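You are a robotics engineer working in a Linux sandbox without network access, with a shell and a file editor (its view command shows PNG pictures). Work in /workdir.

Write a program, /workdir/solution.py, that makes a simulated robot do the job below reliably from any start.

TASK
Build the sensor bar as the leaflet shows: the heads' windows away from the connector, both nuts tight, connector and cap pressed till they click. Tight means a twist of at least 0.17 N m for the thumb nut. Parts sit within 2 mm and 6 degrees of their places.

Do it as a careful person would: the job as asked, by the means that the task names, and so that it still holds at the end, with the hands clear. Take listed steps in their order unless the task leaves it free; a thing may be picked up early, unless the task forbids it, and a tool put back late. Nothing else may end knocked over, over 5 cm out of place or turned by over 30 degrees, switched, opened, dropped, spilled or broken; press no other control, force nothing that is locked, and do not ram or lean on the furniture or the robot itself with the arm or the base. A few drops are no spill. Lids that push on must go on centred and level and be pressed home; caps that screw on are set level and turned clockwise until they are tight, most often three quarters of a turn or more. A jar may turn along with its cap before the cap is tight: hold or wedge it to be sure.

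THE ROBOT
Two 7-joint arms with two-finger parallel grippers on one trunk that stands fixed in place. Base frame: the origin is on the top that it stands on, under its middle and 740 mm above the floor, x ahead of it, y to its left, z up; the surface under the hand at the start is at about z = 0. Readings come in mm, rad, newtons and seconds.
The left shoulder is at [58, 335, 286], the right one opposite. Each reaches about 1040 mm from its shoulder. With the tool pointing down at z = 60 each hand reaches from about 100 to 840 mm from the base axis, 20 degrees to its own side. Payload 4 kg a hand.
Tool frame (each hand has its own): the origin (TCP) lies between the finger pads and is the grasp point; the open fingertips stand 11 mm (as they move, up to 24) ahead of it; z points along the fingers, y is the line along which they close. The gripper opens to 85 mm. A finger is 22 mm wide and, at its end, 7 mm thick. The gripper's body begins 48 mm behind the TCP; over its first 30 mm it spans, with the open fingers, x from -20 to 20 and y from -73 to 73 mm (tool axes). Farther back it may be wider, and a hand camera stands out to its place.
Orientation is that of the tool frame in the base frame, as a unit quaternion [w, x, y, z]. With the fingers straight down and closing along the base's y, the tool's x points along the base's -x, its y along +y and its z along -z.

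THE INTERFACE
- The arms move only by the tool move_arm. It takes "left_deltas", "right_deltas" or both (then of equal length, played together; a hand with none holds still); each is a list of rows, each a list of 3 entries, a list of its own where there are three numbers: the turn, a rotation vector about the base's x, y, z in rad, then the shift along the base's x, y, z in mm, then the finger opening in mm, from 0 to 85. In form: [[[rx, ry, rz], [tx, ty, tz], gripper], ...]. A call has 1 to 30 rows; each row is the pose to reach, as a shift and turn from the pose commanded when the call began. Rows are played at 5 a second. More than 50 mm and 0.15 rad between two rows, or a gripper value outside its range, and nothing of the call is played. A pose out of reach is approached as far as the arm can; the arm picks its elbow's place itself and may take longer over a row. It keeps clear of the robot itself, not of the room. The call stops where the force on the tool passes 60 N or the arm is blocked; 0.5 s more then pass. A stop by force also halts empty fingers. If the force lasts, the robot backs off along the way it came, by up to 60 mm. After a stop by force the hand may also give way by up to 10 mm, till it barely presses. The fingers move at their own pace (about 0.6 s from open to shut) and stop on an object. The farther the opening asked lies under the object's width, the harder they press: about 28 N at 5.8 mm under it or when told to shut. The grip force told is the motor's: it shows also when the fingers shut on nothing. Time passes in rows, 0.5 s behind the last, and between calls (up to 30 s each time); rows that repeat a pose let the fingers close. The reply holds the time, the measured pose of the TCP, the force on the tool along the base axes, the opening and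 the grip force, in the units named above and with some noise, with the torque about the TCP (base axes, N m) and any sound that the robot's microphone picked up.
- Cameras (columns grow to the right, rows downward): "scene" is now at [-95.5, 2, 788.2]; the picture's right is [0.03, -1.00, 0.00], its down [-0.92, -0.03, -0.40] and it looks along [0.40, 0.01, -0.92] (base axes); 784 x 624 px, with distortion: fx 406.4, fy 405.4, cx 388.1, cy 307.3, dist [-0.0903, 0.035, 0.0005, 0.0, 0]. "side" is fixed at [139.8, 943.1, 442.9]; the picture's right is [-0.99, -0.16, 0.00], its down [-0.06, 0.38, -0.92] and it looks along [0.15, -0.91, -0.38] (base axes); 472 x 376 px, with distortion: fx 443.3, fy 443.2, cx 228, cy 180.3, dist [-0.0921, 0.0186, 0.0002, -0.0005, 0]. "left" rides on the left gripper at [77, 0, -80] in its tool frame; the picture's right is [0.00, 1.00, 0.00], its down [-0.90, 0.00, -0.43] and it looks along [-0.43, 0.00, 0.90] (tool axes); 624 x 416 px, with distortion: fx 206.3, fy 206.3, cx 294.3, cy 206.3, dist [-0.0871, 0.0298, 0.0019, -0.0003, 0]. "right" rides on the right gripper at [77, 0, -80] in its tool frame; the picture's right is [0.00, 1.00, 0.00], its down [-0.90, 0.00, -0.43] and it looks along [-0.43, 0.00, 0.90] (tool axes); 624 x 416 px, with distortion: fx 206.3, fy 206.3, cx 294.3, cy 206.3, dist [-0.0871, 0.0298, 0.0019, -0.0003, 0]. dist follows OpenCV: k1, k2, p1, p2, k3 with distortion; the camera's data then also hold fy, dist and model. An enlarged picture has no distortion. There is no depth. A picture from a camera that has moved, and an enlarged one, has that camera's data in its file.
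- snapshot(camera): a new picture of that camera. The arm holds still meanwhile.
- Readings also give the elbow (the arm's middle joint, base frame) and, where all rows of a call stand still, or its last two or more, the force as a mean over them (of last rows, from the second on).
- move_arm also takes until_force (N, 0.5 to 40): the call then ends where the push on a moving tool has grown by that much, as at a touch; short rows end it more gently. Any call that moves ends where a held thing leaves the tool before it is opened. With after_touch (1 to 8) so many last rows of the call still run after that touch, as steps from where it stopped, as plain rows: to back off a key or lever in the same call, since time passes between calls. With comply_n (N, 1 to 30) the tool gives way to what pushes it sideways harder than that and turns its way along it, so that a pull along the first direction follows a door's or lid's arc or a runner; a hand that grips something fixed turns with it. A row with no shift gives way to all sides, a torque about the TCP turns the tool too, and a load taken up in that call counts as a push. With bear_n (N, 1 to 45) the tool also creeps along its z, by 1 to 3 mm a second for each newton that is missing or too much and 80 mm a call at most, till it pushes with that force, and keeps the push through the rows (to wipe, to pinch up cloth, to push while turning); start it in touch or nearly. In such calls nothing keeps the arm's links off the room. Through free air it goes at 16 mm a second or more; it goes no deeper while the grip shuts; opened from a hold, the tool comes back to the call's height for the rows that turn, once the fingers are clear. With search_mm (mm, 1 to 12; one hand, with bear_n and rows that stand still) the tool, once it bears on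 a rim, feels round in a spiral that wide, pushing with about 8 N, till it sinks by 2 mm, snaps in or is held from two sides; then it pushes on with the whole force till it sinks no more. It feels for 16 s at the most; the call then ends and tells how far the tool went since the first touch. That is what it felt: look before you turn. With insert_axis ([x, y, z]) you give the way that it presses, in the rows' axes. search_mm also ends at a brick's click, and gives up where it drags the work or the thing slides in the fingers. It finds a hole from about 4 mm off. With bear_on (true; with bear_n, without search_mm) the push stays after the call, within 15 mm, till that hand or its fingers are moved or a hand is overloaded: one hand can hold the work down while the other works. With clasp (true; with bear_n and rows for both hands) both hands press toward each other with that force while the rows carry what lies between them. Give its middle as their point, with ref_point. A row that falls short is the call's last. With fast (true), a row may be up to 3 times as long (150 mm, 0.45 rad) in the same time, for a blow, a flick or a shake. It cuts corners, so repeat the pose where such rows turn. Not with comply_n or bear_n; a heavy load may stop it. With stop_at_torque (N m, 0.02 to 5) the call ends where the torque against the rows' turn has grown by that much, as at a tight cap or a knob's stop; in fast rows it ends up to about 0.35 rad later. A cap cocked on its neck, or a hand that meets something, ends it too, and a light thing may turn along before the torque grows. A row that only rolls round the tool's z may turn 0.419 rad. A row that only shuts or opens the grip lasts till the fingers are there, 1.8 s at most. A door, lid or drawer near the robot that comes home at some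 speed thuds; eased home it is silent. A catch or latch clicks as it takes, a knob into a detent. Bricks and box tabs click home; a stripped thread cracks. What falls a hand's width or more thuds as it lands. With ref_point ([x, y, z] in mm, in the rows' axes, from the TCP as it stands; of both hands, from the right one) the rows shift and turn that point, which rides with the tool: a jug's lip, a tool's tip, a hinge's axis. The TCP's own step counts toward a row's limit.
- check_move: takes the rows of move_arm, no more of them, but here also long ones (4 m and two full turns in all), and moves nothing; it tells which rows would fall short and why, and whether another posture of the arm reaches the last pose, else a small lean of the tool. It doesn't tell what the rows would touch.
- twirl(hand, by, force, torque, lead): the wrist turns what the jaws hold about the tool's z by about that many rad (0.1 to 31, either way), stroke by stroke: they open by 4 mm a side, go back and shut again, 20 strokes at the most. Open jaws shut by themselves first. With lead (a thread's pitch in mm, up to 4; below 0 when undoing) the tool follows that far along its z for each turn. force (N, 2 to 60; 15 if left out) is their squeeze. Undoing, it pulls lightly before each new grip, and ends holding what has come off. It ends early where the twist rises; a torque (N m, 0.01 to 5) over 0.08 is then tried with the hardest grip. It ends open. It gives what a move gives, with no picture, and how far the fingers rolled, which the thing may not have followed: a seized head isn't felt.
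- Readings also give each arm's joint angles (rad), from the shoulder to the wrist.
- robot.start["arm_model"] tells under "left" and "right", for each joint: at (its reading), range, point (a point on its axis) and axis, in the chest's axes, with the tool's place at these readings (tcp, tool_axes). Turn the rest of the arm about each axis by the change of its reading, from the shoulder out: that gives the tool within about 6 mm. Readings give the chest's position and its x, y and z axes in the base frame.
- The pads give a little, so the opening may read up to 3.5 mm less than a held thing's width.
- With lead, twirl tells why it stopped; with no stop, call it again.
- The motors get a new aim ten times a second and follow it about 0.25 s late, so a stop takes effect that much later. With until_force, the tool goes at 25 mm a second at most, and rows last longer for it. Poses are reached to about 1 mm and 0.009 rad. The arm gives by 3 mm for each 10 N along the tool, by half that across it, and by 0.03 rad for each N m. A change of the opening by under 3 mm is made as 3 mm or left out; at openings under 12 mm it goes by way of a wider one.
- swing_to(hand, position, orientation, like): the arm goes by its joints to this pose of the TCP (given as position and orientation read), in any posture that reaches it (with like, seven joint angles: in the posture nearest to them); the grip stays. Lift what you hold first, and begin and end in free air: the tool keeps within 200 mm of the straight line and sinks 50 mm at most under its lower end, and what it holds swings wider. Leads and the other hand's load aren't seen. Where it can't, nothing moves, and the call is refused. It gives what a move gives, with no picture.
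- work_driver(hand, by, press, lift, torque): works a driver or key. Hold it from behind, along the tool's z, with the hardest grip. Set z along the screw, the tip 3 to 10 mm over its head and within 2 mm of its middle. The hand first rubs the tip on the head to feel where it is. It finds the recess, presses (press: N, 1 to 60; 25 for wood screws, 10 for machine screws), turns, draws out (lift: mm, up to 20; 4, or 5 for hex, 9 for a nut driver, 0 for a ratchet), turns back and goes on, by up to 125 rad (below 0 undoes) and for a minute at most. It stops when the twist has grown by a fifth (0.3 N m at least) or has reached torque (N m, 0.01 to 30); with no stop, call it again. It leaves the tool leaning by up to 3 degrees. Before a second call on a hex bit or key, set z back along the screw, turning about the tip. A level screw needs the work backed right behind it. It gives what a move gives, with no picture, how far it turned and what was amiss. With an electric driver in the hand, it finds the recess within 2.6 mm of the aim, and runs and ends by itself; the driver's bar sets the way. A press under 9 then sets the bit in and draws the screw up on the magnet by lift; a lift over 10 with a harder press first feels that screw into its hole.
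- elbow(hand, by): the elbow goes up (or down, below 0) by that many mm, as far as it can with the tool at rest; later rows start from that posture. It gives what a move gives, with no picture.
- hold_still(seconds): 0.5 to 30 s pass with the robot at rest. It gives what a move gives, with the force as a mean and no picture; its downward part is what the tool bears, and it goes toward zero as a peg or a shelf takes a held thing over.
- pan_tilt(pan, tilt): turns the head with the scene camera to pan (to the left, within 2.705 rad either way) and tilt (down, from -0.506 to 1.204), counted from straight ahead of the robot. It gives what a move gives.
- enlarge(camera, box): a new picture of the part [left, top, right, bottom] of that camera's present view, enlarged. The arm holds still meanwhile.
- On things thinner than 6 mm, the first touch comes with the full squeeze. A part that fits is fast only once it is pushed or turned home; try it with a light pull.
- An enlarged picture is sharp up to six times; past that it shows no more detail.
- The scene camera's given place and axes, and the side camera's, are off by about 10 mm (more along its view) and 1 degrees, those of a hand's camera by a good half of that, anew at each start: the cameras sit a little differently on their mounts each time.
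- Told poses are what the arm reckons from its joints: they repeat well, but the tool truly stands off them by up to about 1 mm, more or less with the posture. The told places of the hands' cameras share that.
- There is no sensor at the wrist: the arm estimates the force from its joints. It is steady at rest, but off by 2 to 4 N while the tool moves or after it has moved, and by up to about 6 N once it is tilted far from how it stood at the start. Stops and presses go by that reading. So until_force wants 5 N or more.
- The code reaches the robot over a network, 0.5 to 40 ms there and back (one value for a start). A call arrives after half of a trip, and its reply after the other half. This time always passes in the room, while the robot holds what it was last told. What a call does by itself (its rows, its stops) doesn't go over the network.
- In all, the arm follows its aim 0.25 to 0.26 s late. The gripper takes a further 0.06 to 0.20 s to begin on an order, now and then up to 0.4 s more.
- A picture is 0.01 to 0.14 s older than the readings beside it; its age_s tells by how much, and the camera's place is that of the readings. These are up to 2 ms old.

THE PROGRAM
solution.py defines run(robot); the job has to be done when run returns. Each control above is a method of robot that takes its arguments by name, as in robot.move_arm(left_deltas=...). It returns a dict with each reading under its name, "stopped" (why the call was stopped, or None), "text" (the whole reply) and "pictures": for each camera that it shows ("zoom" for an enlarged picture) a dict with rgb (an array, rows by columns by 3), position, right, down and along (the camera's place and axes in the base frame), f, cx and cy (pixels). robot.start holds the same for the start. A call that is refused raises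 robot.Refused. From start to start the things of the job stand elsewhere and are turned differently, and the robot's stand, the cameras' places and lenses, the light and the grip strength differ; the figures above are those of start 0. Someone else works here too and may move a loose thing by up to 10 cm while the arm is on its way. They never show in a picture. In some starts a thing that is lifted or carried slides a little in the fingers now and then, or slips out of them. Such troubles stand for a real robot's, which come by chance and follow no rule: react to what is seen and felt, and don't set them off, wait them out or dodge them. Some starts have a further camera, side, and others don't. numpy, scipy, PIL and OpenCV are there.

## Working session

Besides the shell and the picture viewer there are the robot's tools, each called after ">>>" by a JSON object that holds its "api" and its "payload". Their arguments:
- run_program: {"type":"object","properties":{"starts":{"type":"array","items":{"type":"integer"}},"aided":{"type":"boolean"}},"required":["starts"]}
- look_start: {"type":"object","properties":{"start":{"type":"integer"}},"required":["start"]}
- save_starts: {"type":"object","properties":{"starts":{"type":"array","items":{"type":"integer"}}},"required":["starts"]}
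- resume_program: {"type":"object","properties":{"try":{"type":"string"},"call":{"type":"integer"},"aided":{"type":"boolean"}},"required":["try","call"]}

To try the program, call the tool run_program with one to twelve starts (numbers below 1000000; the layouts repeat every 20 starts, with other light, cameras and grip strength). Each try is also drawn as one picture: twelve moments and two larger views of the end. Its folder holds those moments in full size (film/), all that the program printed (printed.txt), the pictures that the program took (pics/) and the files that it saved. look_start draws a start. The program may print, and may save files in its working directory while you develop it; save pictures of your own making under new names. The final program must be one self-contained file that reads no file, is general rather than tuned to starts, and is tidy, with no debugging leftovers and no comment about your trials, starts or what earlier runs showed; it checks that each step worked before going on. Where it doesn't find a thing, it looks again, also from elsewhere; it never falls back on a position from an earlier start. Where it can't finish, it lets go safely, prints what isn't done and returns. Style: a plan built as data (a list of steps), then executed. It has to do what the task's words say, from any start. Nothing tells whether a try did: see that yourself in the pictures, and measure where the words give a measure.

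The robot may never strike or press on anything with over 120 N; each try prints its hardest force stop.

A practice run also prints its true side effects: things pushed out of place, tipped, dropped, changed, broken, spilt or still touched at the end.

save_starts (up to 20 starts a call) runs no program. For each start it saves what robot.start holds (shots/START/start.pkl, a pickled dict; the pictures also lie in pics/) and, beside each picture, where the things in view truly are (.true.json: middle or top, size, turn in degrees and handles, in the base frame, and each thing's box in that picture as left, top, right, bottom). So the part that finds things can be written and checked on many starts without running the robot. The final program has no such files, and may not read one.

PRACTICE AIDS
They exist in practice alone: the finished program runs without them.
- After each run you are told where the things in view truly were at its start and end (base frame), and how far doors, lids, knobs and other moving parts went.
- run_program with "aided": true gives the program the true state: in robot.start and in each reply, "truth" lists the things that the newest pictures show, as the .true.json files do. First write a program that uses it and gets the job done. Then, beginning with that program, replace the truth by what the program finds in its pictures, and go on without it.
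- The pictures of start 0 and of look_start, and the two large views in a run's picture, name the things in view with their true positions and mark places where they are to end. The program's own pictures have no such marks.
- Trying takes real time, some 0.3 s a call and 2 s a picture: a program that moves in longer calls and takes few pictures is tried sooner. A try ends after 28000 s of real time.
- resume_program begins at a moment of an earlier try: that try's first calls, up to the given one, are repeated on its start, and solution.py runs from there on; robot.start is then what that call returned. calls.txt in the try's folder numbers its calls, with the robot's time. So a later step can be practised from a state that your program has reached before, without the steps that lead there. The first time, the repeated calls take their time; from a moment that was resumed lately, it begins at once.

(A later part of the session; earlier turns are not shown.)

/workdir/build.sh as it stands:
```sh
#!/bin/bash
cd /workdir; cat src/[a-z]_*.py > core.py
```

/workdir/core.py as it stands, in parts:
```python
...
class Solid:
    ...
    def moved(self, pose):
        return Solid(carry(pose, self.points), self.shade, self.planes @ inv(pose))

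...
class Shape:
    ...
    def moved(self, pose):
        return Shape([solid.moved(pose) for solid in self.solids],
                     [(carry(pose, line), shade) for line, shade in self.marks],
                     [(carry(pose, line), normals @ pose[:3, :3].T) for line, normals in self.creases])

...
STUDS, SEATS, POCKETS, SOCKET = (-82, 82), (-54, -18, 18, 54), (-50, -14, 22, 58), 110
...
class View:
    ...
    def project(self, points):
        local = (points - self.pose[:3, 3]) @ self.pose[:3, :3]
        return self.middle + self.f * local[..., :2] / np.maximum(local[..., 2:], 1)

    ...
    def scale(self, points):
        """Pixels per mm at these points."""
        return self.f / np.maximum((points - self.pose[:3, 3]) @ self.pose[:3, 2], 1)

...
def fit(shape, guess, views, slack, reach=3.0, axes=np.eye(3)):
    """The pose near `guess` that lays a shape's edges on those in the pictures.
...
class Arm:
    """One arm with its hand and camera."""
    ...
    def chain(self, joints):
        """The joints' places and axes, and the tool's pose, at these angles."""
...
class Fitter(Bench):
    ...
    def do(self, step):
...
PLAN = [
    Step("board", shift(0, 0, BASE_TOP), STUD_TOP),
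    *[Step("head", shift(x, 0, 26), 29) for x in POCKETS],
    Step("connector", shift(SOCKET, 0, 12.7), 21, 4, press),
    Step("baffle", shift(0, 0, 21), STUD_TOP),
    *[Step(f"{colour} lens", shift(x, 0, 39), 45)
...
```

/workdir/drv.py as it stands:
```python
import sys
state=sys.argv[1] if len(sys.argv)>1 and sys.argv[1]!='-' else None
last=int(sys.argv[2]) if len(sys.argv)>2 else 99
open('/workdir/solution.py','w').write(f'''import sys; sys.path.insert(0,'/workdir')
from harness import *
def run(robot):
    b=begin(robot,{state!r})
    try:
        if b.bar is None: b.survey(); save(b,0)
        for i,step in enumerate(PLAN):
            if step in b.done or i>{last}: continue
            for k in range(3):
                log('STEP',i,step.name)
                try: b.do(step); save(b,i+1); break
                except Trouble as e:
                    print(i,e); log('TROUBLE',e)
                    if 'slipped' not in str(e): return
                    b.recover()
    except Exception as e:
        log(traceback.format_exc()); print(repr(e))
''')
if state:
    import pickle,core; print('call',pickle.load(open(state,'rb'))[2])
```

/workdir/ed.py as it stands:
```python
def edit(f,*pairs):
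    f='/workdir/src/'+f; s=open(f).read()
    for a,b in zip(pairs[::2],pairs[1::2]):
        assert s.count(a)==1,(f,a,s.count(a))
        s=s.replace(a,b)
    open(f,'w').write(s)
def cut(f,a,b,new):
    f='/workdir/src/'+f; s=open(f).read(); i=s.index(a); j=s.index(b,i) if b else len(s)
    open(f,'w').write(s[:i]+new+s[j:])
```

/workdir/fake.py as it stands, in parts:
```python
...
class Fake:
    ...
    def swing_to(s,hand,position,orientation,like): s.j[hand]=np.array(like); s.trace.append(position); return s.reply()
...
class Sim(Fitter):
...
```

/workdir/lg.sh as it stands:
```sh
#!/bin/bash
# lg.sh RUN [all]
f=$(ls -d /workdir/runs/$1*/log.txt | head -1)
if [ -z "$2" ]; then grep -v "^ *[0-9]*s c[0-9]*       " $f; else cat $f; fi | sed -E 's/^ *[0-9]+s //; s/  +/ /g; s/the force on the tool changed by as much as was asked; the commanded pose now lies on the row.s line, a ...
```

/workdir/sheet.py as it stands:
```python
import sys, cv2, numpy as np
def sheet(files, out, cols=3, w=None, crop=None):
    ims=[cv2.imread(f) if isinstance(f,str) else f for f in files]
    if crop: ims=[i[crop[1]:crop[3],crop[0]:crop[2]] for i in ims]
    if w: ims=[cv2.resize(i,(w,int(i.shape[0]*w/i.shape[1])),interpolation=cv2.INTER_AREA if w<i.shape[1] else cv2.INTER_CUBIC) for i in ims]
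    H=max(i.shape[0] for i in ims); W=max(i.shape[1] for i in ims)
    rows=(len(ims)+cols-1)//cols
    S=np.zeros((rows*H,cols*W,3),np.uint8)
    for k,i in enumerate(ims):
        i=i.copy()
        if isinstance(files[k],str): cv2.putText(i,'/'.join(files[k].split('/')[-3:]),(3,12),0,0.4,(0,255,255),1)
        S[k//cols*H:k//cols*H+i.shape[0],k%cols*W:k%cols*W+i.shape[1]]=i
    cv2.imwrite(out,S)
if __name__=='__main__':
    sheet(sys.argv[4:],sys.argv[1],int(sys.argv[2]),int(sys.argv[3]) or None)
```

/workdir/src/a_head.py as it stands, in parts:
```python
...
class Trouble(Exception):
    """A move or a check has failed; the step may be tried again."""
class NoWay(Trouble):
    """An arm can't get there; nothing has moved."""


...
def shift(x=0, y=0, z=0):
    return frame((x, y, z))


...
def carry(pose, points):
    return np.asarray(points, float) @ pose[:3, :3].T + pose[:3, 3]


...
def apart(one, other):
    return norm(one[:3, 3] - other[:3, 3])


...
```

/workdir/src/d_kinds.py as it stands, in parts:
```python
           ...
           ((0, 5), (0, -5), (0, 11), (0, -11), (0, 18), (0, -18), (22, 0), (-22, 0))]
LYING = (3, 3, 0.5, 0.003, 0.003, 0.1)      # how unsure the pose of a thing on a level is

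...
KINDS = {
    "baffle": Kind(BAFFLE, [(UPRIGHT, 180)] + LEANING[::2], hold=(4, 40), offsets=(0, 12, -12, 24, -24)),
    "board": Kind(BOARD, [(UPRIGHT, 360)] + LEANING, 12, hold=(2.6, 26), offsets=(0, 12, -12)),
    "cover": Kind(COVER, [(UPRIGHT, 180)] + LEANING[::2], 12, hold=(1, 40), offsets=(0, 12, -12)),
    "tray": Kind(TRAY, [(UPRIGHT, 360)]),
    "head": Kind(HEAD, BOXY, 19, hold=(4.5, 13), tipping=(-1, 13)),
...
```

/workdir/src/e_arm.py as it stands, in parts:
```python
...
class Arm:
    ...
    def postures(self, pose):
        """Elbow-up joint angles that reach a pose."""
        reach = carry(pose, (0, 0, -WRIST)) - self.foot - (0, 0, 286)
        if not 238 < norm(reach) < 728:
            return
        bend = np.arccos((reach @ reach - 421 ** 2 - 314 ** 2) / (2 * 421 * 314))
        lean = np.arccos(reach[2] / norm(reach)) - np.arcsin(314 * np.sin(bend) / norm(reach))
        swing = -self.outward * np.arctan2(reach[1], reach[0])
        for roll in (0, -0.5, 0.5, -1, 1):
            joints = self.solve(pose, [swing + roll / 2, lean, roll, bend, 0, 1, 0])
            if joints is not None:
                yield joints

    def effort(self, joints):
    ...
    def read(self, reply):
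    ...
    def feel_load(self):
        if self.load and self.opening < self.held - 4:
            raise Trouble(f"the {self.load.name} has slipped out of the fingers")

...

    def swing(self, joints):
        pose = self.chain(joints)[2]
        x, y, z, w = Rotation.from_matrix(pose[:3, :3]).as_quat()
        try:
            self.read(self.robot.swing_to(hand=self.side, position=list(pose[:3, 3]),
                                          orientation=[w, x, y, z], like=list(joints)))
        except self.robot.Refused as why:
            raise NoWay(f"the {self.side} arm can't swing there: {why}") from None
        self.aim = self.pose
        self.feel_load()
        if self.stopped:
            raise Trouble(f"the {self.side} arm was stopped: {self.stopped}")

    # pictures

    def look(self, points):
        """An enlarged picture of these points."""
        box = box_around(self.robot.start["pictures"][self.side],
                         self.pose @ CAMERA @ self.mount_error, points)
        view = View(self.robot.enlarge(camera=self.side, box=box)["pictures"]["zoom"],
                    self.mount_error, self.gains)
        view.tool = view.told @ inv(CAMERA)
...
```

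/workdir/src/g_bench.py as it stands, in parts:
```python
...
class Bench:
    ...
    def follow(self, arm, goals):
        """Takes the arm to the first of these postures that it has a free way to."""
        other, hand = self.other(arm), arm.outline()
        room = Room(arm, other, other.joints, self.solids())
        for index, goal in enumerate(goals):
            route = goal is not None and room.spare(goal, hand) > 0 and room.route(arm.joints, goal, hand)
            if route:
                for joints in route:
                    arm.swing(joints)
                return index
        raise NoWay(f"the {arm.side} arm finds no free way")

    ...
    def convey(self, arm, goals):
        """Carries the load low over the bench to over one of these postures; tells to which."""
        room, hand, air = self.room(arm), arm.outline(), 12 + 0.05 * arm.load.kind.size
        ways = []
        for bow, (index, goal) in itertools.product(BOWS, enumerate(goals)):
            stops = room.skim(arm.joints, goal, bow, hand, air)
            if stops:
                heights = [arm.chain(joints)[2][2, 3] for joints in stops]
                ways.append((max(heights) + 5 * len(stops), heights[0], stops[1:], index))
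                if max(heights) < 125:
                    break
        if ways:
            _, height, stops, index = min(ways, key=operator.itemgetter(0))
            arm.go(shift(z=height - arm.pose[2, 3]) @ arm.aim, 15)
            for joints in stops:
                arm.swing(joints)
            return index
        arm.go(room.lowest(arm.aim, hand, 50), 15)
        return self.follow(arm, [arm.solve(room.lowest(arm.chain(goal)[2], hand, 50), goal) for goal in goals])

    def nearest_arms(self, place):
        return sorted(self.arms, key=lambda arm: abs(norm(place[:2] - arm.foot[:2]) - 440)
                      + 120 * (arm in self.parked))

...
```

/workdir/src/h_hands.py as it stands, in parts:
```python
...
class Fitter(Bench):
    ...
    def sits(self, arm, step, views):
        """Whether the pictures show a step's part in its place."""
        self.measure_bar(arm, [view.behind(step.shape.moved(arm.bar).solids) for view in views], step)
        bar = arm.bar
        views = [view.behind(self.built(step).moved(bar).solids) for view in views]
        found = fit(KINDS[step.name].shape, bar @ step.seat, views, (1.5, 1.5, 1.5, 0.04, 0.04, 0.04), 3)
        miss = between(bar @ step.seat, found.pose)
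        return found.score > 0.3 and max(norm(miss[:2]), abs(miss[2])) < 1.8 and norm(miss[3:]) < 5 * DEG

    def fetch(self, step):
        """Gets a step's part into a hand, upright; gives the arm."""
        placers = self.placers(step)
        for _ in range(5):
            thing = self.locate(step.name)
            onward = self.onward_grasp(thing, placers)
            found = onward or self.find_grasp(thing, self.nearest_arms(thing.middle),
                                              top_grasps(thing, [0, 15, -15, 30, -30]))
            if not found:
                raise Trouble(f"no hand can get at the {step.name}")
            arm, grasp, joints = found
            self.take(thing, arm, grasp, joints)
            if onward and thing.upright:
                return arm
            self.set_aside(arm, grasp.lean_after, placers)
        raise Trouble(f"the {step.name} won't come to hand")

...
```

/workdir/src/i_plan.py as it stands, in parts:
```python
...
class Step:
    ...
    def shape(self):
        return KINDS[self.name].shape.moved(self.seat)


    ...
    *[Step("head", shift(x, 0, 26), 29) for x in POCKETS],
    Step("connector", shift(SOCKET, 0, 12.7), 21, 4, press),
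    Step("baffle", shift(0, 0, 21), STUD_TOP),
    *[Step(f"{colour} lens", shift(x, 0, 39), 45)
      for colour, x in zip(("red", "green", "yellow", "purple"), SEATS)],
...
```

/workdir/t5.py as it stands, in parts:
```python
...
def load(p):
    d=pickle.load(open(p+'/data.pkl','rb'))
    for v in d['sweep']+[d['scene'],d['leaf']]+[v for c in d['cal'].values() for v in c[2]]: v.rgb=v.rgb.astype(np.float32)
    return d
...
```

```bash
cd /workdir; ./lg.sh 022 all | sed -n '/take connector/,$p' | tail -n +1 | grep -v swing_to | tail -105
```

```text
c288 update connector True [449.82 185.36 0. ] yaw 0.1 tilt 0.0
c288 fit 13 refine score 0.64 sup 0.98 [-0.01 -0. 0.4 ] [-0.01 -0.18 0.08]
c288 fit 14 refine score 0.63 sup 0.98 [-0.22 0. 0.85] [ 0. -0.76 0.09]
c289 move_arm left [422.2 184.2 115.8] F [-0.3 1.1 1.1] op 21.5 t 544.6 
c292 move_arm left {'until_force': 12} [450. 185.4 73.7] F [-0.3 -0.6 1.3] op 21.5 t 549.3 
c293 fit 15 refine score 0.65 sup 1.00 [-0.11 0.06 0.45] [ 0. -0.18 0.7 ]
c293 fit 16 refine score 0.65 sup 1.00 [-0.14 -0. 0.74] [-0.01 -0.77 0.29]
c294 move_arm left {'until_force': 8} [449.5 185.7 61.4] F [-0.7 2. 1. ] op 21.5 t 550.8 
c295 move_arm left {'until_force': 8} [449.4 185.5 39.3] F [-0.6 1.5 1.5] op 21.5 t 552.7 
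c296 move_arm left [449.4 185.4 39.3] F [-0.5 1.6 1.3] op 11.9 t 554.1 
c297 move_arm left [449.6 185.8 54.2] F [1.9 0.5 0. ] op 11.9 t 555.2 
c297 take connector left [449.82 185.36 38.68] yaw -179.9 tilt 180.0 w 12.0 op 22.0 cost -9.0
c298 move_arm left [449.5 185.7 55.1] F [0.8 0.2 1.8] op 11.9 t 556.3 
c303 fit 17 measure_load score 0.56 sup 0.52 [ 0.14 0.1 -0.23] [0.06 0. 0. ]
c303 measure_load [ -0.04 -0.14 -38.73] yaw -0.0 tilt 0.1
c304 move_arm left {'until_force': 8} [316.8 -45.1 72.1] F [-0.3 1.9 0.6] op 11.9 t 568.0 
c306 fit 18 measure_load score 0.70 sup 0.64 [ 0.15 0.15 -0.37] [-0.07 -0. 0. ]
c306 measure_load [ 0.01 -0.15 -38.87] yaw -0.0 tilt 0.2
c306 fit 19 measure_bar score 0.73 sup 0.78 [-0. 0.93 -0.44] [ 0.09 0. -0.1 ]
c307 move_arm left [316.8 -44.8 72.3] F [-2.1 1.4 -0.6] op 11.9 t 569.4 
c308 move_arm left {'until_force': 8} [317.1 -45.1 64.3] F [-1. 1.8 1.9] op 11.9 t 570.7 
c309 move_arm left {'until_force': 8} [317.2 -44.9 57.7] F [-1.5 2.4 7.4] op 11.9 t 572.4 
c310 move_arm left {'bear_n': 10, 'search_mm': 2} [316.9 -45.2 52.6] F [-0.4 4.2 7.3] op 11.9 t 589.1 
c311 move_arm left [316.9 -45.2 52.6] F [0. 3.5 3.8] op 11.9 t 590.1 
c311 put_in connector over goal [ 0.45 -0.58 1.02]
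c312 HEARD ['heard: snap']
c312 move_arm left {'bear_n': 18} [317. -45.5 51.3] F [-2.3 8. 17.2] op 11.9 t 591.0 heard: snap
c313 move_arm left [317. -45.5 51.3] F [-0.2 4.8 4.7] op 11.9 t 591.9 
c314 move_arm left [317. -45.4 51.3] F [0.4 2.5 1. ] op 21.5 t 593.5 
c315 move_arm left [317.3 -46.6 81.1] F [-1. 2.4 0.3] op 21.5 t 595.0 
c316 move_arm left [317.5 -46.5 141.2] F [1.7 1.3 1.4] op 21.5 t 596.1 
c318 fit 20 measure_bar score 0.68 sup 1.10 [ 0.18 -0.02 -0.01] [-0.04 0.22 -0.09]
c318 fit 21 sits score 0.46 sup 0.65 [ 0.22 -0.05 1.65] [4.55 0.12 0.54]
c318 == saved 6
c318 STEP 6 baffle
c320 fit 22 bears_out score 0.90 sup 0.88 [-1.16 2.76 -0.05] [ 0.01 -0.03 0.26]
c320 update baffle True [508.57 414.05 0. ] yaw 13.6 tilt 0.0
c321 search baffle [507.06 416.66 0. ] yaw 13.9 tilt 0.0
c321 fit 23 bears_out score 0.91 sup 0.88 [-0.01 0.04 0.61] [ 0.09 -0.11 -0.07]
c321 update baffle True [507.06 416.66 0. ] yaw 13.9 tilt 0.0
c321 fit 24 refine score 0.91 sup 0.88 [-0.01 0.04 0.61] [ 0.09 -0.11 -0.07]
c321 fit 25 refine score 0.91 sup 0.88 [-0.02 0.07 0.03] [ 0.4 0.01 -0.05]
c322 move_arm left [508.2 350.5 174.7] F [0.5 2.6 1. ] op 49.6 t 602.5 
c325 move_arm left {'until_force': 12} [506.7 416.6 61.4] F [1.1 0.4 2. ] op 49.6 t 610.2 
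c326 fit 26 refine score 0.78 sup 1.06 [-0.33 -0.47 0.49] [ 0.04 -0.1 -0.11]
c326 fit 27 refine score 0.78 sup 1.06 [-0.03 0.12 0. ] [0.33 0.04 0. ]
c327 move_arm left {'until_force': 8} [506.1 416.3 48.9] F [0.5 1.5 0.8] op 49.6 t 611.7 
c328 move_arm left {'until_force': 8} [506.6 415.8 26.9] F [0.2 0.9 2.9] op 49.6 t 613.6 
c329 move_arm left [506.4 415.9 27. ] F [0.7 1.7 2.8] op 40.0 t 615.0 
c330 move_arm left [506.6 416. 42. ] F [ 1.1 1.3 -1.4] op 40.0 t 616.1 
c330 take baffle left [507.06 416.66 26.52] yaw -166.1 tilt 180.0 w 40.0 op 50.0 cost -7.1
c331 move_arm left [505.9 415.8 52.1] F [-0.4 1.5 -2.3] op 40.0 t 617.3 
c337 fit 28 measure_load score 0.65 sup 0.55 [ 0.21 -0.34 0.11] [-0.5 0.32 0.12]
c337 measure_load [ -0.13 -0.21 -26.03] yaw 0.1 tilt 0.5
c337 fit 29 measure_bar score 0.71 sup 1.34 [ 0.12 -0.82 -0.25] [ 0.01 -0.25 0.11]
c338 move_arm left {'until_force': 8} [315.5 65.3 98. ] F [ 0.5 1.8 -2.2] op 40.0 t 629.1 
c340 fit 30 measure_load score 0.80 sup 0.70 [-0.11 0.14 0. ] [ 0.59 0.2 -0.2 ]
c340 measure_load [ 0. -0.1 -26.03] yaw -0.1 tilt 0.6
c340 fit 31 measure_bar score 0.67 sup 0.51 [ 0.01 -0.02 0.11] [ 0.1 0.14 -0.09]
c341 move_arm left [315.8 64.5 98. ] F [ 0.5 1.9 -2. ] op 40.0 t 630.5 
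c342 move_arm left {'until_force': 8} [316.7 64.7 89.7] F [-0.7 0.5 -2.7] op 40.0 t 631.6 
c343 move_arm left {'until_force': 8} [316.2 64.9 48. ] F [0.4 1.3 1.2] op 40.0 t 636.8 stopped in row 23 (left hand): TOUCH stopped in row 23 (left hand): TOUCH
c343 put_in baffle over goal [ 0.05 -0.2 0.84]
c344 move_arm left [316.3 64.9 47.7] F [0. 1.3 2.6] op 49.6 t 638.1 
c345 move_arm left [316.3 65.1 77.6] F [-0.4 0.9 0.4] op 49.6 t 639.5 
c346 move_arm left [316. 64.5 137.5] F [2.3 2.5 0.4] op 49.6 t 640.6 
c348 fit 32 measure_bar score 0.73 sup 0.94 [-0.23 0.43 -0.18] [ 0. -0. 0.02]
c348 fit 33 sits score 0.71 sup 0.72 [ 0.22 -0.46 0.38] [-0.46 -0.23 0.02]
c348 == saved 7
c348 STEP 7 red lens
c350 fit 34 bears_out score 0.72 sup 0.73 [ 1.84 1.91 -0. ] [-0.01 0.02 1.27]
c350 update nut True [434.94 56.85 0. ] yaw 5.7 tilt 0.0
c350 fit 35 bears_out score 0.98 sup 1.14 [ 2.82 2.77 -0.6 ] [ 0.04 -0.02 0.82]
c350 update red lens True [397.16 -53.78 0. ] yaw 3.4 tilt 0.0
c351 search red lens [400.02 -50.64 0. ] yaw -0.9 tilt 0.0
c351 fit 36 bears_out score 0.93 sup 1.08 [-0.01 -0.02 -1.49] [ 0.12 -0.15 0.39]
c351 update red lens True [400.02 -50.64 0. ] yaw -0.9 tilt 0.0
c351 fit 37 refine score 0.93 sup 1.08 [-0.01 -0.02 -1.49] [ 0.12 -0.15 0.39]
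c351 fit 38 refine score 0.93 sup 1.08 [-0.1 -0.12 0.56] [ 0.97 -1.09 -0.48]
c352 move_arm left [377.8 -73.4 109.8] F [0.4 2.7 0.7] op 22.9 t 646.1 
c355 move_arm left {'until_force': 12} [399.3 -50. 68.3] F [0.6 0. 1.4] op 22.9 t 650.8 
c356 fit 39 refine score 0.92 sup 1.07 [-0.42 -0.67 -0.87] [ 0.06 -0.12 -1.01]
c356 fit 40 refine score 0.92 sup 1.06 [-0.07 -0.08 0.41] [ 0.56 -0.84 2.84]
c357 move_arm left {'until_force': 8} [399.6 -50.5 55.1] F [0.9 1.1 2.1] op 22.9 t 652.3 
c358 move_arm left {'until_force': 8} [399.3 -50.9 32.8] F [0.9 1. 2.4] op 22.9 t 654.2 
c359 move_arm left [399.1 -51.1 33.6] F [-0.1 2.7 2.7] op 12.8 t 655.5 
c360 move_arm left [399.5 -50.6 48. ] F [0.3 1.4 1.4] op 12.8 t 656.7 
c360 take red lens left [400.02 -50.64 33.56] yaw -135.9 tilt 180.0 w 13.0 op 23.0 cost -9.0
c361 move_arm left [399.6 -50.6 49.7] F [1.8 2.1 2.1] op 12.8 t 657.8 
c367 fit 41 measure_load score 0.95 sup 0.63 [-0.01 0.05 0.57] [ 0.18 -0. -0. ]
c367 measure_load [ -0.01 -0.02 -33.69] yaw 0.0 tilt 0.2
c368 move_arm left {'until_force': 8} [315.7 119.5 90.6] F [0.2 1.4 2.1] op 12.8 t 673.4 
c370 fit 42 measure_load score 0.95 sup 0.63 [-0.05 0.23 0.79] [ 0.07 0. -0. ]
c370 measure_load [ -0.19 -0.05 -33.47] yaw 0.0 tilt 0.0
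c370 fit 43 measure_bar score 0.66 sup 0.60 [-0.14 0.19 0.09] [-0.11 0.05 0.13]
c371 move_arm left [315.8 119.5 90.7] F [0.2 1.4 2.1] op 12.8 t 674.9 
c372 move_arm left {'until_force': 8} [315.8 119.8 82.5] F [1. 0.8 0.4] op 12.8 t 676.2 
c373 move_arm left {'until_force': 8} [316. 119.3 73.1] F [ 0.3 -0.5 5.9] op 12.8 t 678.1 
c373 put_in red lens over goal [-0.06 -0.29 0.52]
c374 move_arm left [315.9 119.4 73.1] F [1.3 0.5 1.1] op 22.9 t 679.7 
c375 move_arm left [316.4 119.4 101.5] F [0.2 1.4 1.6] op 22.9 t 681.2 
c376 move_arm left [316.2 119.4 161.8] F [ 2.1 2.4 -0.2] op 22.3 t 682.3 
c378 fit 44 measure_bar score 0.80 sup 1.14 [0.11 0.31 0.56] [-0.09 0.04 -0.12]
c378 fit 45 sits score 0.97 sup 0.93 [0.04 0.37 2.22] [-1.53 -1.51 0.18]
c378 TROUBLE the red lens doesn't sit in its place
```

```bash
cd /workdir/runs/022_start1; ls | head -60; python3 ../../sheet.py ../../v/a.png 1 1248 fit_045_sits.jpg fit_021_sits.jpg fit_042_measure_load.jpg
```

```text
calls.txt
film
film.png
fit_005_refine.jpg
fit_006_refine.jpg
fit_007_refine.jpg
fit_008_refine.jpg
fit_009_measure_load.jpg
fit_013_refine.jpg
fit_014_refine.jpg
fit_015_refine.jpg
fit_016_refine.jpg
fit_017_measure_load.jpg
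fit_018_measure_load.jpg
fit_019_measure_bar.jpg
fit_020_measure_bar.jpg
fit_021_sits.jpg
fit_024_refine.jpg
fit_025_refine.jpg
fit_026_refine.jpg
fit_027_refine.jpg
fit_028_measure_load.jpg
fit_029_measure_bar.jpg
fit_030_measure_load.jpg
fit_031_measure_bar.jpg
fit_032_measure_bar.jpg
fit_033_sits.jpg
fit_037_refine.jpg
fit_038_refine.jpg
fit_039_refine.jpg
fit_040_refine.jpg
fit_041_measure_load.jpg
fit_042_measure_load.jpg
fit_043_measure_bar.jpg
fit_044_measure_bar.jpg
fit_045_sits.jpg
log.txt
pics
printed.txt
solution.py
state_6.pkl
state_7.pkl
```

View /workdir/v/a.png

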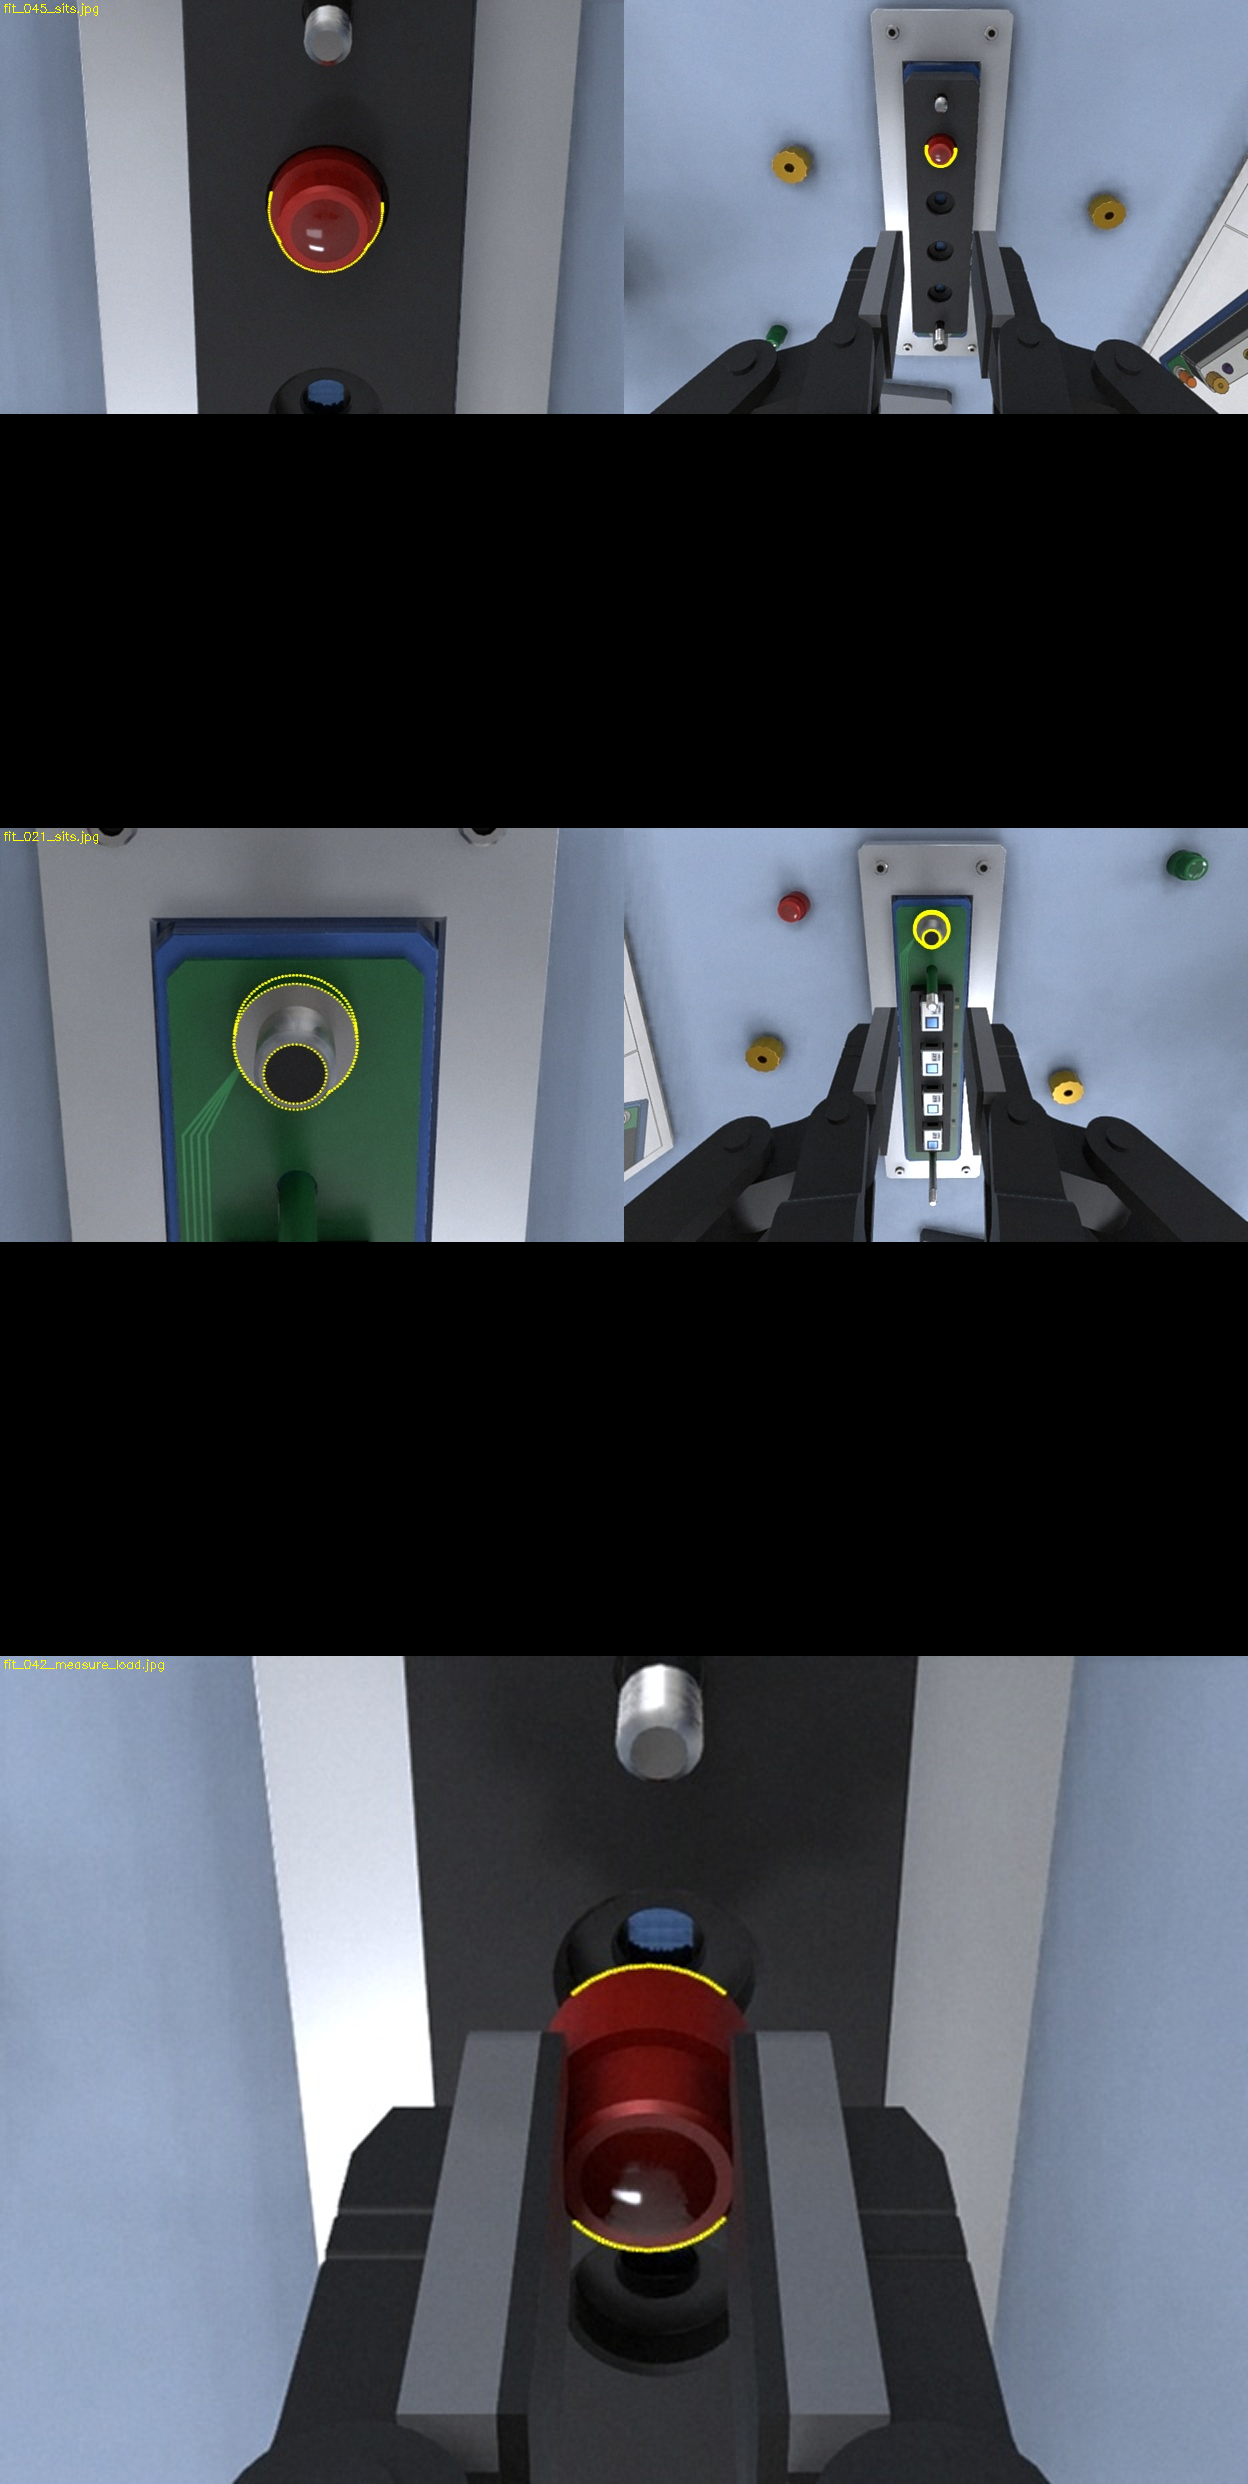

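```bash
cd /workdir; cat > /tmp/e1.py <<'EOF'
from ed import *
cut('h_hands.py','''        found = fit(KINDS[step.name].shape, bar @ step.seat''','    def fetch(','''        shape, seat = KINDS[step.name].shape, bar @ step.seat
        found = fit(shape, seat, views, (1, 1, 0.5, 0.02, 0.02, 0.04), 3)
        due, seen = (views[0].project(carry(pose, shape.points)) for pose in (seat, found.pose))
        miss = norm(seen - due, axis=1) / views[0].scale(carry(seat, shape.points))
        return found.score > 0.3 and miss.max() < 2

''')
edit('d_kinds.py','LYING = (3, 3, 0.5, 0.003, 0.003, 0.1)      #','LYING = (3, 3, 0.25, 0.003, 0.003, 0.1)     #')
edit('i_plan.py','shift(x, 0, 39), 45)','shift(x, 0, 40), 45)','shift(SOCKET, 0, 12.7), 21, 4','shift(SOCKET, 0, 12.3), 21, 3')
EOF
python3 /tmp/e1.py; ./build.sh; python3 drv.py /workdir/runs/022_start1/state_7.pkl
```

```text
call 348
```

>>> {"api": "resume_program", "payload": {"try": "022_start1", "call": 348}}

```text
start 1: the program ran to its end; ended at 837 s after 140 calls; force stops 0; side effects: sb cover is still touched; picture: runs/023_start1/film.png
truly, at the start (base frame, mm): circuit board middle [317.0, 358.0, 17.0], turned -110.0 degrees; light baffle middle [507.0, 415.0, 12.0], turned -166.0 degrees; cover plate middle [243.0, 389.0, 16.0], turned -110.0 degrees; sensor head middle [180.0, -170.0, 24.0], turned -98.0 degrees; red lens middle [397.0, -53.0, 8.0], turned -117.0 degrees; sensor head middle [173.0, -219.0, 24.0], turned -98.0 degrees; green lens middle [169.0, -77.0, 8.0], turned 89.0 degrees; sensor head middle [165.0, -269.0, 24.0], turned -98.0 degrees; yellow lens middle [469.0, -350.0, 8.0], turned -18.0 degrees; sensor head middle [158.0, -318.0, 24.0], turned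 -98.0 degrees; purple lens middle [328.0, -436.0, 8.0], turned -130.0 degrees; thumb nut middle [213.0, 92.0, 7.0], turned -139.0 degrees; thumb nut middle [435.0, 57.0, 7.0], turned 10.0 degrees; round connector middle [415.0, -1.0, 10.0], turned -125.0 degrees; connector cap middle [447.0, -240.0, 7.0], turned -8.0 degrees; leaflet middle [598.0, -63.0, 133.0], turned -98.0 degrees
truly, at the end (base frame, mm): circuit board middle [315.0, 50.0, 24.0], turned -90.0 degrees; light baffle middle [315.0, 64.0, 33.0], turned -90.0 degrees; cover plate middle [232.0, 355.0, 229.0], turned -69.0 degrees; sensor head middle [315.0, 79.0, 31.0], turned -90.0 degrees; red lens middle [316.0, 119.0, 48.0], turned 109.0 degrees; sensor head middle [315.0, 115.0, 31.0], turned -90.0 degrees; green lens middle [316.0, 83.0, 48.0], turned 136.0 degrees; sensor head middle [316.0, 43.0, 31.0], turned -90.0 degrees; yellow lens middle [316.0, 46.0, 48.0], turned -64.0 degrees; sensor head middle [315.0, 7.0, 31.0], turned -90.0 degrees; purple lens middle [315.0, 10.0, 48.0], turned -37.0 degrees; thumb nut middle [213.0, 92.0, 7.0], turned -139.0 degrees; thumb nut middle [435.0, 57.0, 7.0], turned 10.0 degrees; round connector middle [316.0, -46.0, 26.0], turned -177.0 degrees; connector cap middle [447.0, -240.0, 7.0], turned -8.0 degrees; plate rest middle [281.0, 376.0, 6.0], turned -110.0 degrees
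11 the right arm can't swing there: it found no way there; nothing moved
```

```bash
cd /workdir; ./lg.sh 023 all | grep -E "STEP|take|put_in|sits|TROUB|!!|HEARD|bear_n|REFUS"; ./lg.sh 023 all | sed -n '/STEP 11/,$p'
```

```text
c348 STEP 7 red lens
c360 take red lens left [400.09 -50.66 33.56] yaw -135.1 tilt 180.0 w 13.0 op 23.0 cost -9.0
c373 put_in red lens over goal [ 0.23 -1.01 -0.77]
c378 fit 12 sits score 0.97 sup 0.91 [ 0.47 -0.24 0.24] [-1.47 -1.39 0.7 ]
c378 STEP 8 green lens
c390 take green lens left [169.39 -78.27 33.56] yaw 44.3 tilt 180.0 w 13.0 op 23.0 cost -9.0
c401 put_in green lens over goal [-0.24 -0.8 0.05]
c406 fit 24 sits score 0.84 sup 0.79 [ 0.34 -0.07 0.19] [-1.53 -1.14 0.88]
c406 STEP 9 yellow lens
c421 take yellow lens right [ 467.05 -349.11 33.56] yaw -43.9 tilt 180.0 w 13.0 op 23.0 cost -9.0
c433 put_in yellow lens over goal [0.12 0.71 0.19]
c438 fit 36 sits score 0.85 sup 0.80 [-0.31 -0.09 0.27] [ 1.61 -1.17 -0.21]
c438 STEP 10 purple lens
c451 take purple lens right [ 328.72 -436. 33.56] yaw 177.8 tilt 180.0 w 13.0 op 23.0 cost -9.0
c464 put_in purple lens over goal [0.16 0.48 0.01]
c469 fit 48 sits score 0.95 sup 0.90 [-0.39 -0.24 0.29] [ 0.52 -0.48 -0.59]
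c469 STEP 11 cover
c484 take cover right [241.4 383.55 37.6 ] yaw -109.7 tilt 165.0 w 40.0 op 50.0 cost -0.6
c488 REFUSED swing_to it found no way there; nothing moved
c488 !! set_aside the right arm can't swing there: it found no way there; nothing moved
c488 TROUBLE the right arm can't swing there: it found no way there; nothing moved
c469 STEP 11 cover
c470 swing_to right [243.4 326.4 178.6] F [1.3 0.6 0.8] op 22.9 t 801.3 
c471 fit 49 bears_out score 0.98 sup 0.79 [ 0.04 0.18 -0.07] [ 0. -0.01 -0.13]
c471 update cover True [243.65 389.3 12. ] yaw 70.4 tilt 0.0
c472 search cover [243.36 389.04 12. ] yaw 70.3 tilt 0.0
c472 fit 50 bears_out score 0.98 sup 0.79 [-0.03 0.19 0.26] [ 0.11 -0.09 -0.03]
c472 update cover True [243.36 389.04 12. ] yaw 70.3 tilt 0.0
c472 fit 51 refine score 0.98 sup 0.79 [-0.03 0.19 0.26] [ 0.11 -0.09 -0.03]
c472 fit 52 refine score 0.93 sup 0.76 [-0.24 2.09 -3.11] [ 1.98 0.4 -0.49]
c473 move_arm right [243.4 326.2 178.4] F [1.3 0.6 0.8] op 49.9 t 803.5 
c474 swing_to right [127. 537.7 261.8] F [0.4 2.7 0.8] op 49.9 t 806.3 
c475 swing_to right [220.4 625.7 382.8] F [-1.1 1.6 1.9] op 49.9 t 809.0 
c476 swing_to right [340.7 562.2 285.2] F [0.8 2.2 1.2] op 49.9 t 811.8 
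c477 swing_to right [238.5 375.2 141.1] F [1. 2.3 0.5] op 49.9 t 814.5 
c479 move_arm right {'until_force': 12} [238.6 374.9 70.5] F [-0.3 0.7 0.1] op 49.9 t 818.1 
c480 fit 53 refine score 0.96 sup 1.27 [0.09 0.43 0.69] [ 0.11 0. -0.04]
c480 fit 54 refine score 0.96 sup 1.27 [-0.08 -0.11 0.32] [0.1 0.59 0. ]
c481 move_arm right {'until_force': 8} [240.7 377.5 58.5] F [ 1.3 -0.3 0. ] op 49.9 t 819.6 
c482 move_arm right {'until_force': 8} [241.9 383.6 37. ] F [2.1 0.4 2.3] op 49.9 t 821.5 
c483 move_arm right [241.9 383.5 37.6] F [1.7 0.6 1.4] op 40.0 t 822.7 
c484 move_arm right [242. 383.4 52.3] F [ 1.1 1. -2.3] op 40.0 t 823.8 
c484 take cover right [241.4 383.55 37.6 ] yaw -109.7 tilt 165.0 w 40.0 op 50.0 cost -0.6
c485 move_arm right [242.2 383.3 123.6] F [ 1.2 1.7 -0.3] op 40.0 t 831.6 
c486 swing_to right [243.6 346.5 194.7] F [0.6 1.7 0.3] op 40.0 t 833.8 
c487 swing_to right [225.4 338. 241.9] F [-0.5 1.4 0.8] op 40.0 t 836.9 
c488 REFUSED swing_to it found no way there; nothing moved
c488 !! set_aside the right arm can't swing there: it found no way there; nothing moved
c488 TROUBLE the right arm can't swing there: it found no way there; nothing moved
```

View /workdir/runs/023_start1/film.png

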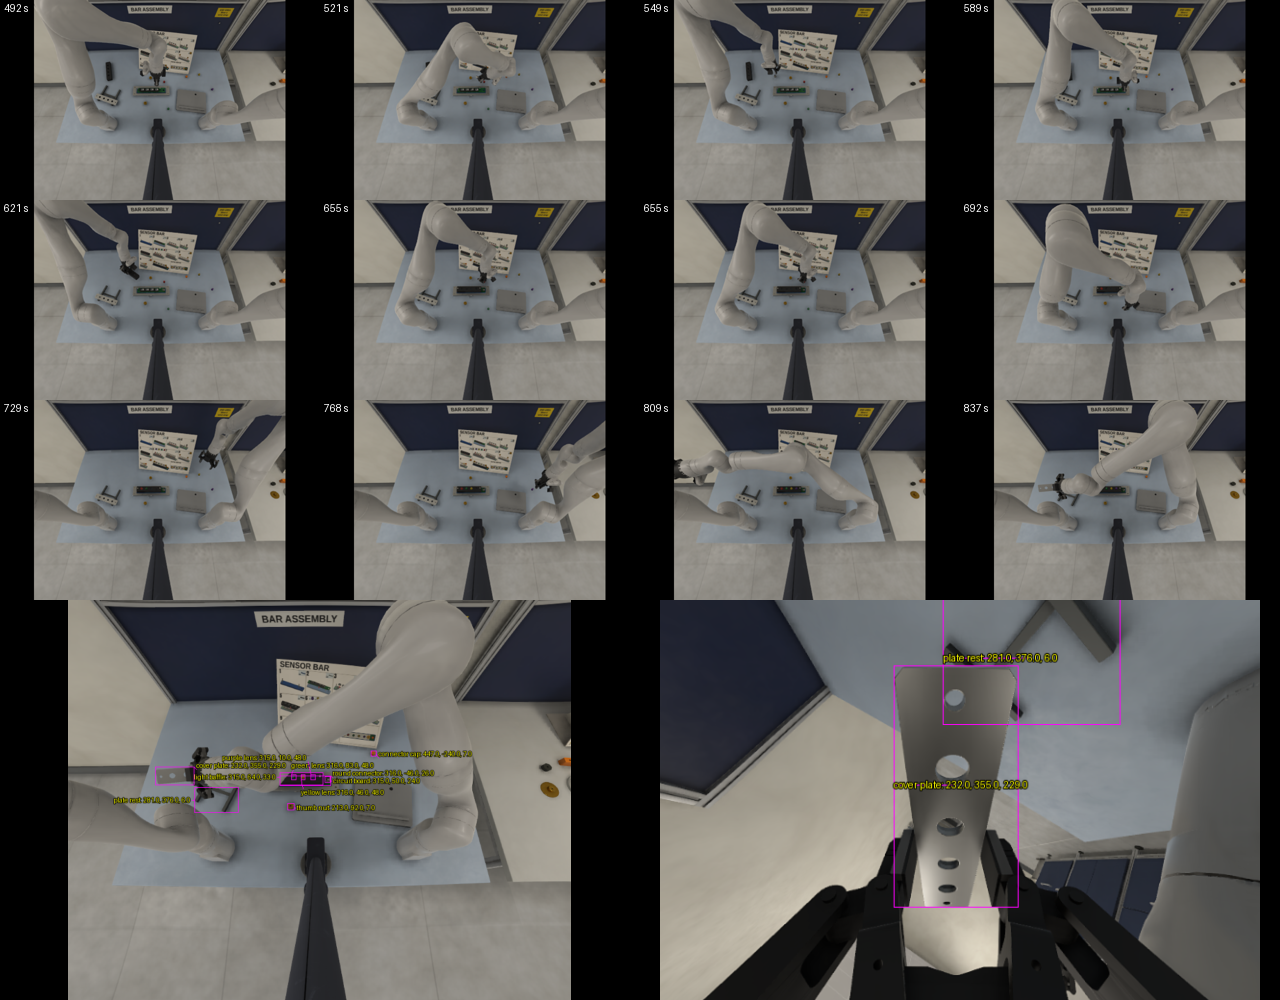

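```bash
cd /workdir; tail -22 runs/023_start1/calls.txt | cut -c1-330; python3 - <<'EOF'
import pickle,numpy as np,core
b,st,n=pickle.load(open('runs/023_start1/state_11.pkl','rb'))
print(n, np.round(b.arms[1].limits,2).tolist(), b.arms[1].joints)
EOF
```

```text
466 795.4 s move_arm
467 796.5 s move_arm
468 796.6 s enlarge
469 796.6 s enlarge
470 801.3 s swing_to
471 801.3 s enlarge
472 801.4 s enlarge
473 803.5 s move_arm
474 806.3 s swing_to
475 809.0 s swing_to
476 811.8 s swing_to
477 814.5 s swing_to
478 814.6 s enlarge
479 818.1 s move_arm
480 818.2 s enlarge
481 819.6 s move_arm
482 821.5 s move_arm
483 822.7 s move_arm
484 823.8 s move_arm
485 831.6 s move_arm
486 833.8 s swing_to
487 836.9 s swing_to
469 [[-2.95, 2.95], [-2.1, 2.1], [-2.95, 2.95], [0.3, 2.48], [-2.95, 2.95], [-1.94, 1.94], [-2.95, 2.95]] [ 0.906  0.449 -0.01   1.789 -0.005  0.916 -2.482]
```

```bash
cd /workdir; export OMP_NUM_THREADS=1 OPENBLAS_NUM_THREADS=1; cat > t26.py <<'EOF'
from fake import *
import fake
np.set_printoptions(precision=2,suppress=True)
b0,st,n=pickle.load(open('runs/023_start1/state_11.pkl','rb'))
r=Fake(st); b0.__class__=Sim; b0.notes=[]; b0.robot=r
for a in b0.arms: a.robot=r; r.j[a.side]=a.joints
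b0.done=[min((p for p in PLAN if p.name==d.name),key=lambda p:apart(p.seat,d.seat)) for d in b0.done]
sw=Arm.swing
def s2(a,j): print('swing',a.side,j,a.chain(j)[2][:3,3]); sw(a,j)
Arm.swing=s2
Sim.update=lambda s,*a,**k: True
b0.do(PLAN[11]); print(b0.notes)
EOF
python3 t26.py
```

```text
swing right [ 1.3   1.06  0.    0.52 -0.    1.56 -2.87] [243.64 326.26 178.48]
swing right [ 1.23  1.08 -0.25  0.61 -0.53  0.86 -2.28] [124.21 537.18 265.65]
swing right [ 1.16  1.1  -0.5   0.69 -1.07  0.16 -1.7 ] [217.59 625.68 387.26]
swing right [ 1.09  1.12 -0.75  0.78 -1.6  -0.54 -1.11] [340.2  562.76 288.7 ]
swing right [ 1.03  1.14 -1.    0.86 -2.14 -1.24 -0.52] [238.64 375.19 141.37]
swing right [ 1.05  0.9  -0.85  1.29 -1.87 -1.07 -0.7 ] [243.47 346.46 193.38]
swing right [ 1.09  0.61 -0.5   1.76 -1.29 -0.47 -1.15] [225.85 337.42 241.32]
swing right [ 1.12  0.32 -0.15  2.24 -0.71  0.14 -1.6 ] [160.94 104.53 153.18]
swing right [ 1.14  0.34  0.    2.2  -0.46  0.49 -1.79] [153.    29.07 124.51]
swing right [ 1.17  0.28  0.    2.04  0.    0.82 -1.95] [194.55 -10.3  166.49]
swing right [ 1.3   0.39  0.    2.03 -0.    0.72 -2.35] [155.99  23.88 128.53]
swing right [ 1.19  0.53  0.    1.96 -0.01  0.65 -2.49] [207.73  43.97  88.15]
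swing right [ 1.07  0.57  0.    1.85 -0.02  0.73 -2.63] [261.47  52.41  93.25]
['cove:r15', 'HIGH213', 'cove:r0']
```

```bash
cd /workdir; cat > /tmp/e1.py <<'EOF'
from ed import *
edit('e_arm.py','''            if joints is not None:
                yield joints
''','''            if joints is not None and abs(joints[4]) < 1.8:
                yield joints
''','"""Elbow-up joint angles that reach a pose."""','"""Joint angles that reach a pose with the elbow up and the wrist not turned over."""')
edit('g_bench.py','''            if route:
                for joints in route:
                    arm.swing(joints)
                return index
''','''            if route and arm.swings(route):
                return index
''','''            for joints in stops:
                arm.swing(joints)
            return index
''','''            if arm.swings(stops):
                return index
''','''abs(norm(place[:2] - arm.foot[:2]) - 440)
                      + 120 * (arm in self.parked))''','''abs(norm(place[:2] - arm.foot[:2]) - 400)
                      + 80 * (arm in self.parked))''')
cut('e_arm.py','    def swing(','    # pictures','''    def swings(self, postures):
        """Goes through these postures; tells whether the robot had a way to each."""
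        for joints in postures:
            pose = self.chain(joints)[2]
            x, y, z, w = Rotation.from_matrix(pose[:3, :3]).as_quat()
            try:
                self.read(self.robot.swing_to(hand=self.side, position=list(pose[:3, 3]),
                                              orientation=[w, x, y, z], like=list(joints)))
            except self.robot.Refused:
                return False
            self.aim = self.pose
            self.feel_load()
            if self.stopped:
                raise Trouble(f"the {self.side} arm was stopped: {self.stopped}")
        return True

''')
edit('a_head.py','''"""An arm can't get there; nothing has moved."""''','''"""An arm can't get there; it has touched nothing."""''')
EOF
python3 /tmp/e1.py; ./build.sh; python3 drv.py /workdir/runs/023_start1/state_11.pkl
```

```text
call 469
```

>>> {"api": "resume_program", "payload": {"try": "023_start1", "call": 469}}

```text
start 1: the program ran to its end; ended at 1367 s after 154 calls; force stops 0; side effects: none; picture: runs/024_start1/film.png
truly, at the start (base frame, mm): circuit board middle [317.0, 358.0, 17.0], turned -110.0 degrees; light baffle middle [507.0, 415.0, 12.0], turned -166.0 degrees; cover plate middle [243.0, 389.0, 16.0], turned -110.0 degrees; sensor head middle [180.0, -170.0, 24.0], turned -98.0 degrees; red lens middle [397.0, -53.0, 8.0], turned -117.0 degrees; sensor head middle [173.0, -219.0, 24.0], turned -98.0 degrees; green lens middle [169.0, -77.0, 8.0], turned 89.0 degrees; sensor head middle [165.0, -269.0, 24.0], turned -98.0 degrees; yellow lens middle [469.0, -350.0, 8.0], turned -18.0 degrees; sensor head middle [158.0, -318.0, 24.0], turned -98.0 degrees; purple lens middle [328.0, -436.0, 8.0], turned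 -130.0 degrees; thumb nut middle [213.0, 92.0, 7.0], turned -139.0 degrees; thumb nut middle [435.0, 57.0, 7.0], turned 10.0 degrees; round connector middle [415.0, -1.0, 10.0], turned -125.0 degrees; connector cap middle [447.0, -240.0, 7.0], turned -8.0 degrees; leaflet middle [598.0, -63.0, 133.0], turned -98.0 degrees
truly, at the end (base frame, mm): circuit board middle [315.0, 50.0, 24.0], turned -90.0 degrees; light baffle middle [315.0, 65.0, 33.0], turned -90.0 degrees; cover plate middle [315.0, 65.0, 49.0], turned -90.0 degrees; sensor head middle [315.0, 79.0, 31.0], turned -90.0 degrees; red lens middle [316.0, 119.0, 48.0], turned 108.0 degrees; sensor head middle [315.0, 115.0, 31.0], turned -90.0 degrees; green lens middle [316.0, 83.0, 48.0], turned 138.0 degrees; sensor head middle [315.0, 43.0, 31.0], turned -90.0 degrees; yellow lens middle [316.0, 47.0, 48.0], turned -61.0 degrees; sensor head middle [315.0, 7.0, 31.0], turned -90.0 degrees; purple lens middle [315.0, 11.0, 48.0], turned -33.0 degrees; thumb nut middle [315.0, 147.0, 60.0], turned -126.0 degrees; thumb nut middle [315.0, -17.0, 60.0], turned 114.0 degrees; round connector middle [315.0, -45.0, 26.0], turned -178.0 degrees; connector cap middle [315.0, -45.0, 37.0], turned -55.0 degrees; bar base middle [315.0, 50.0, 34.0], turned -90.0 degrees
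```

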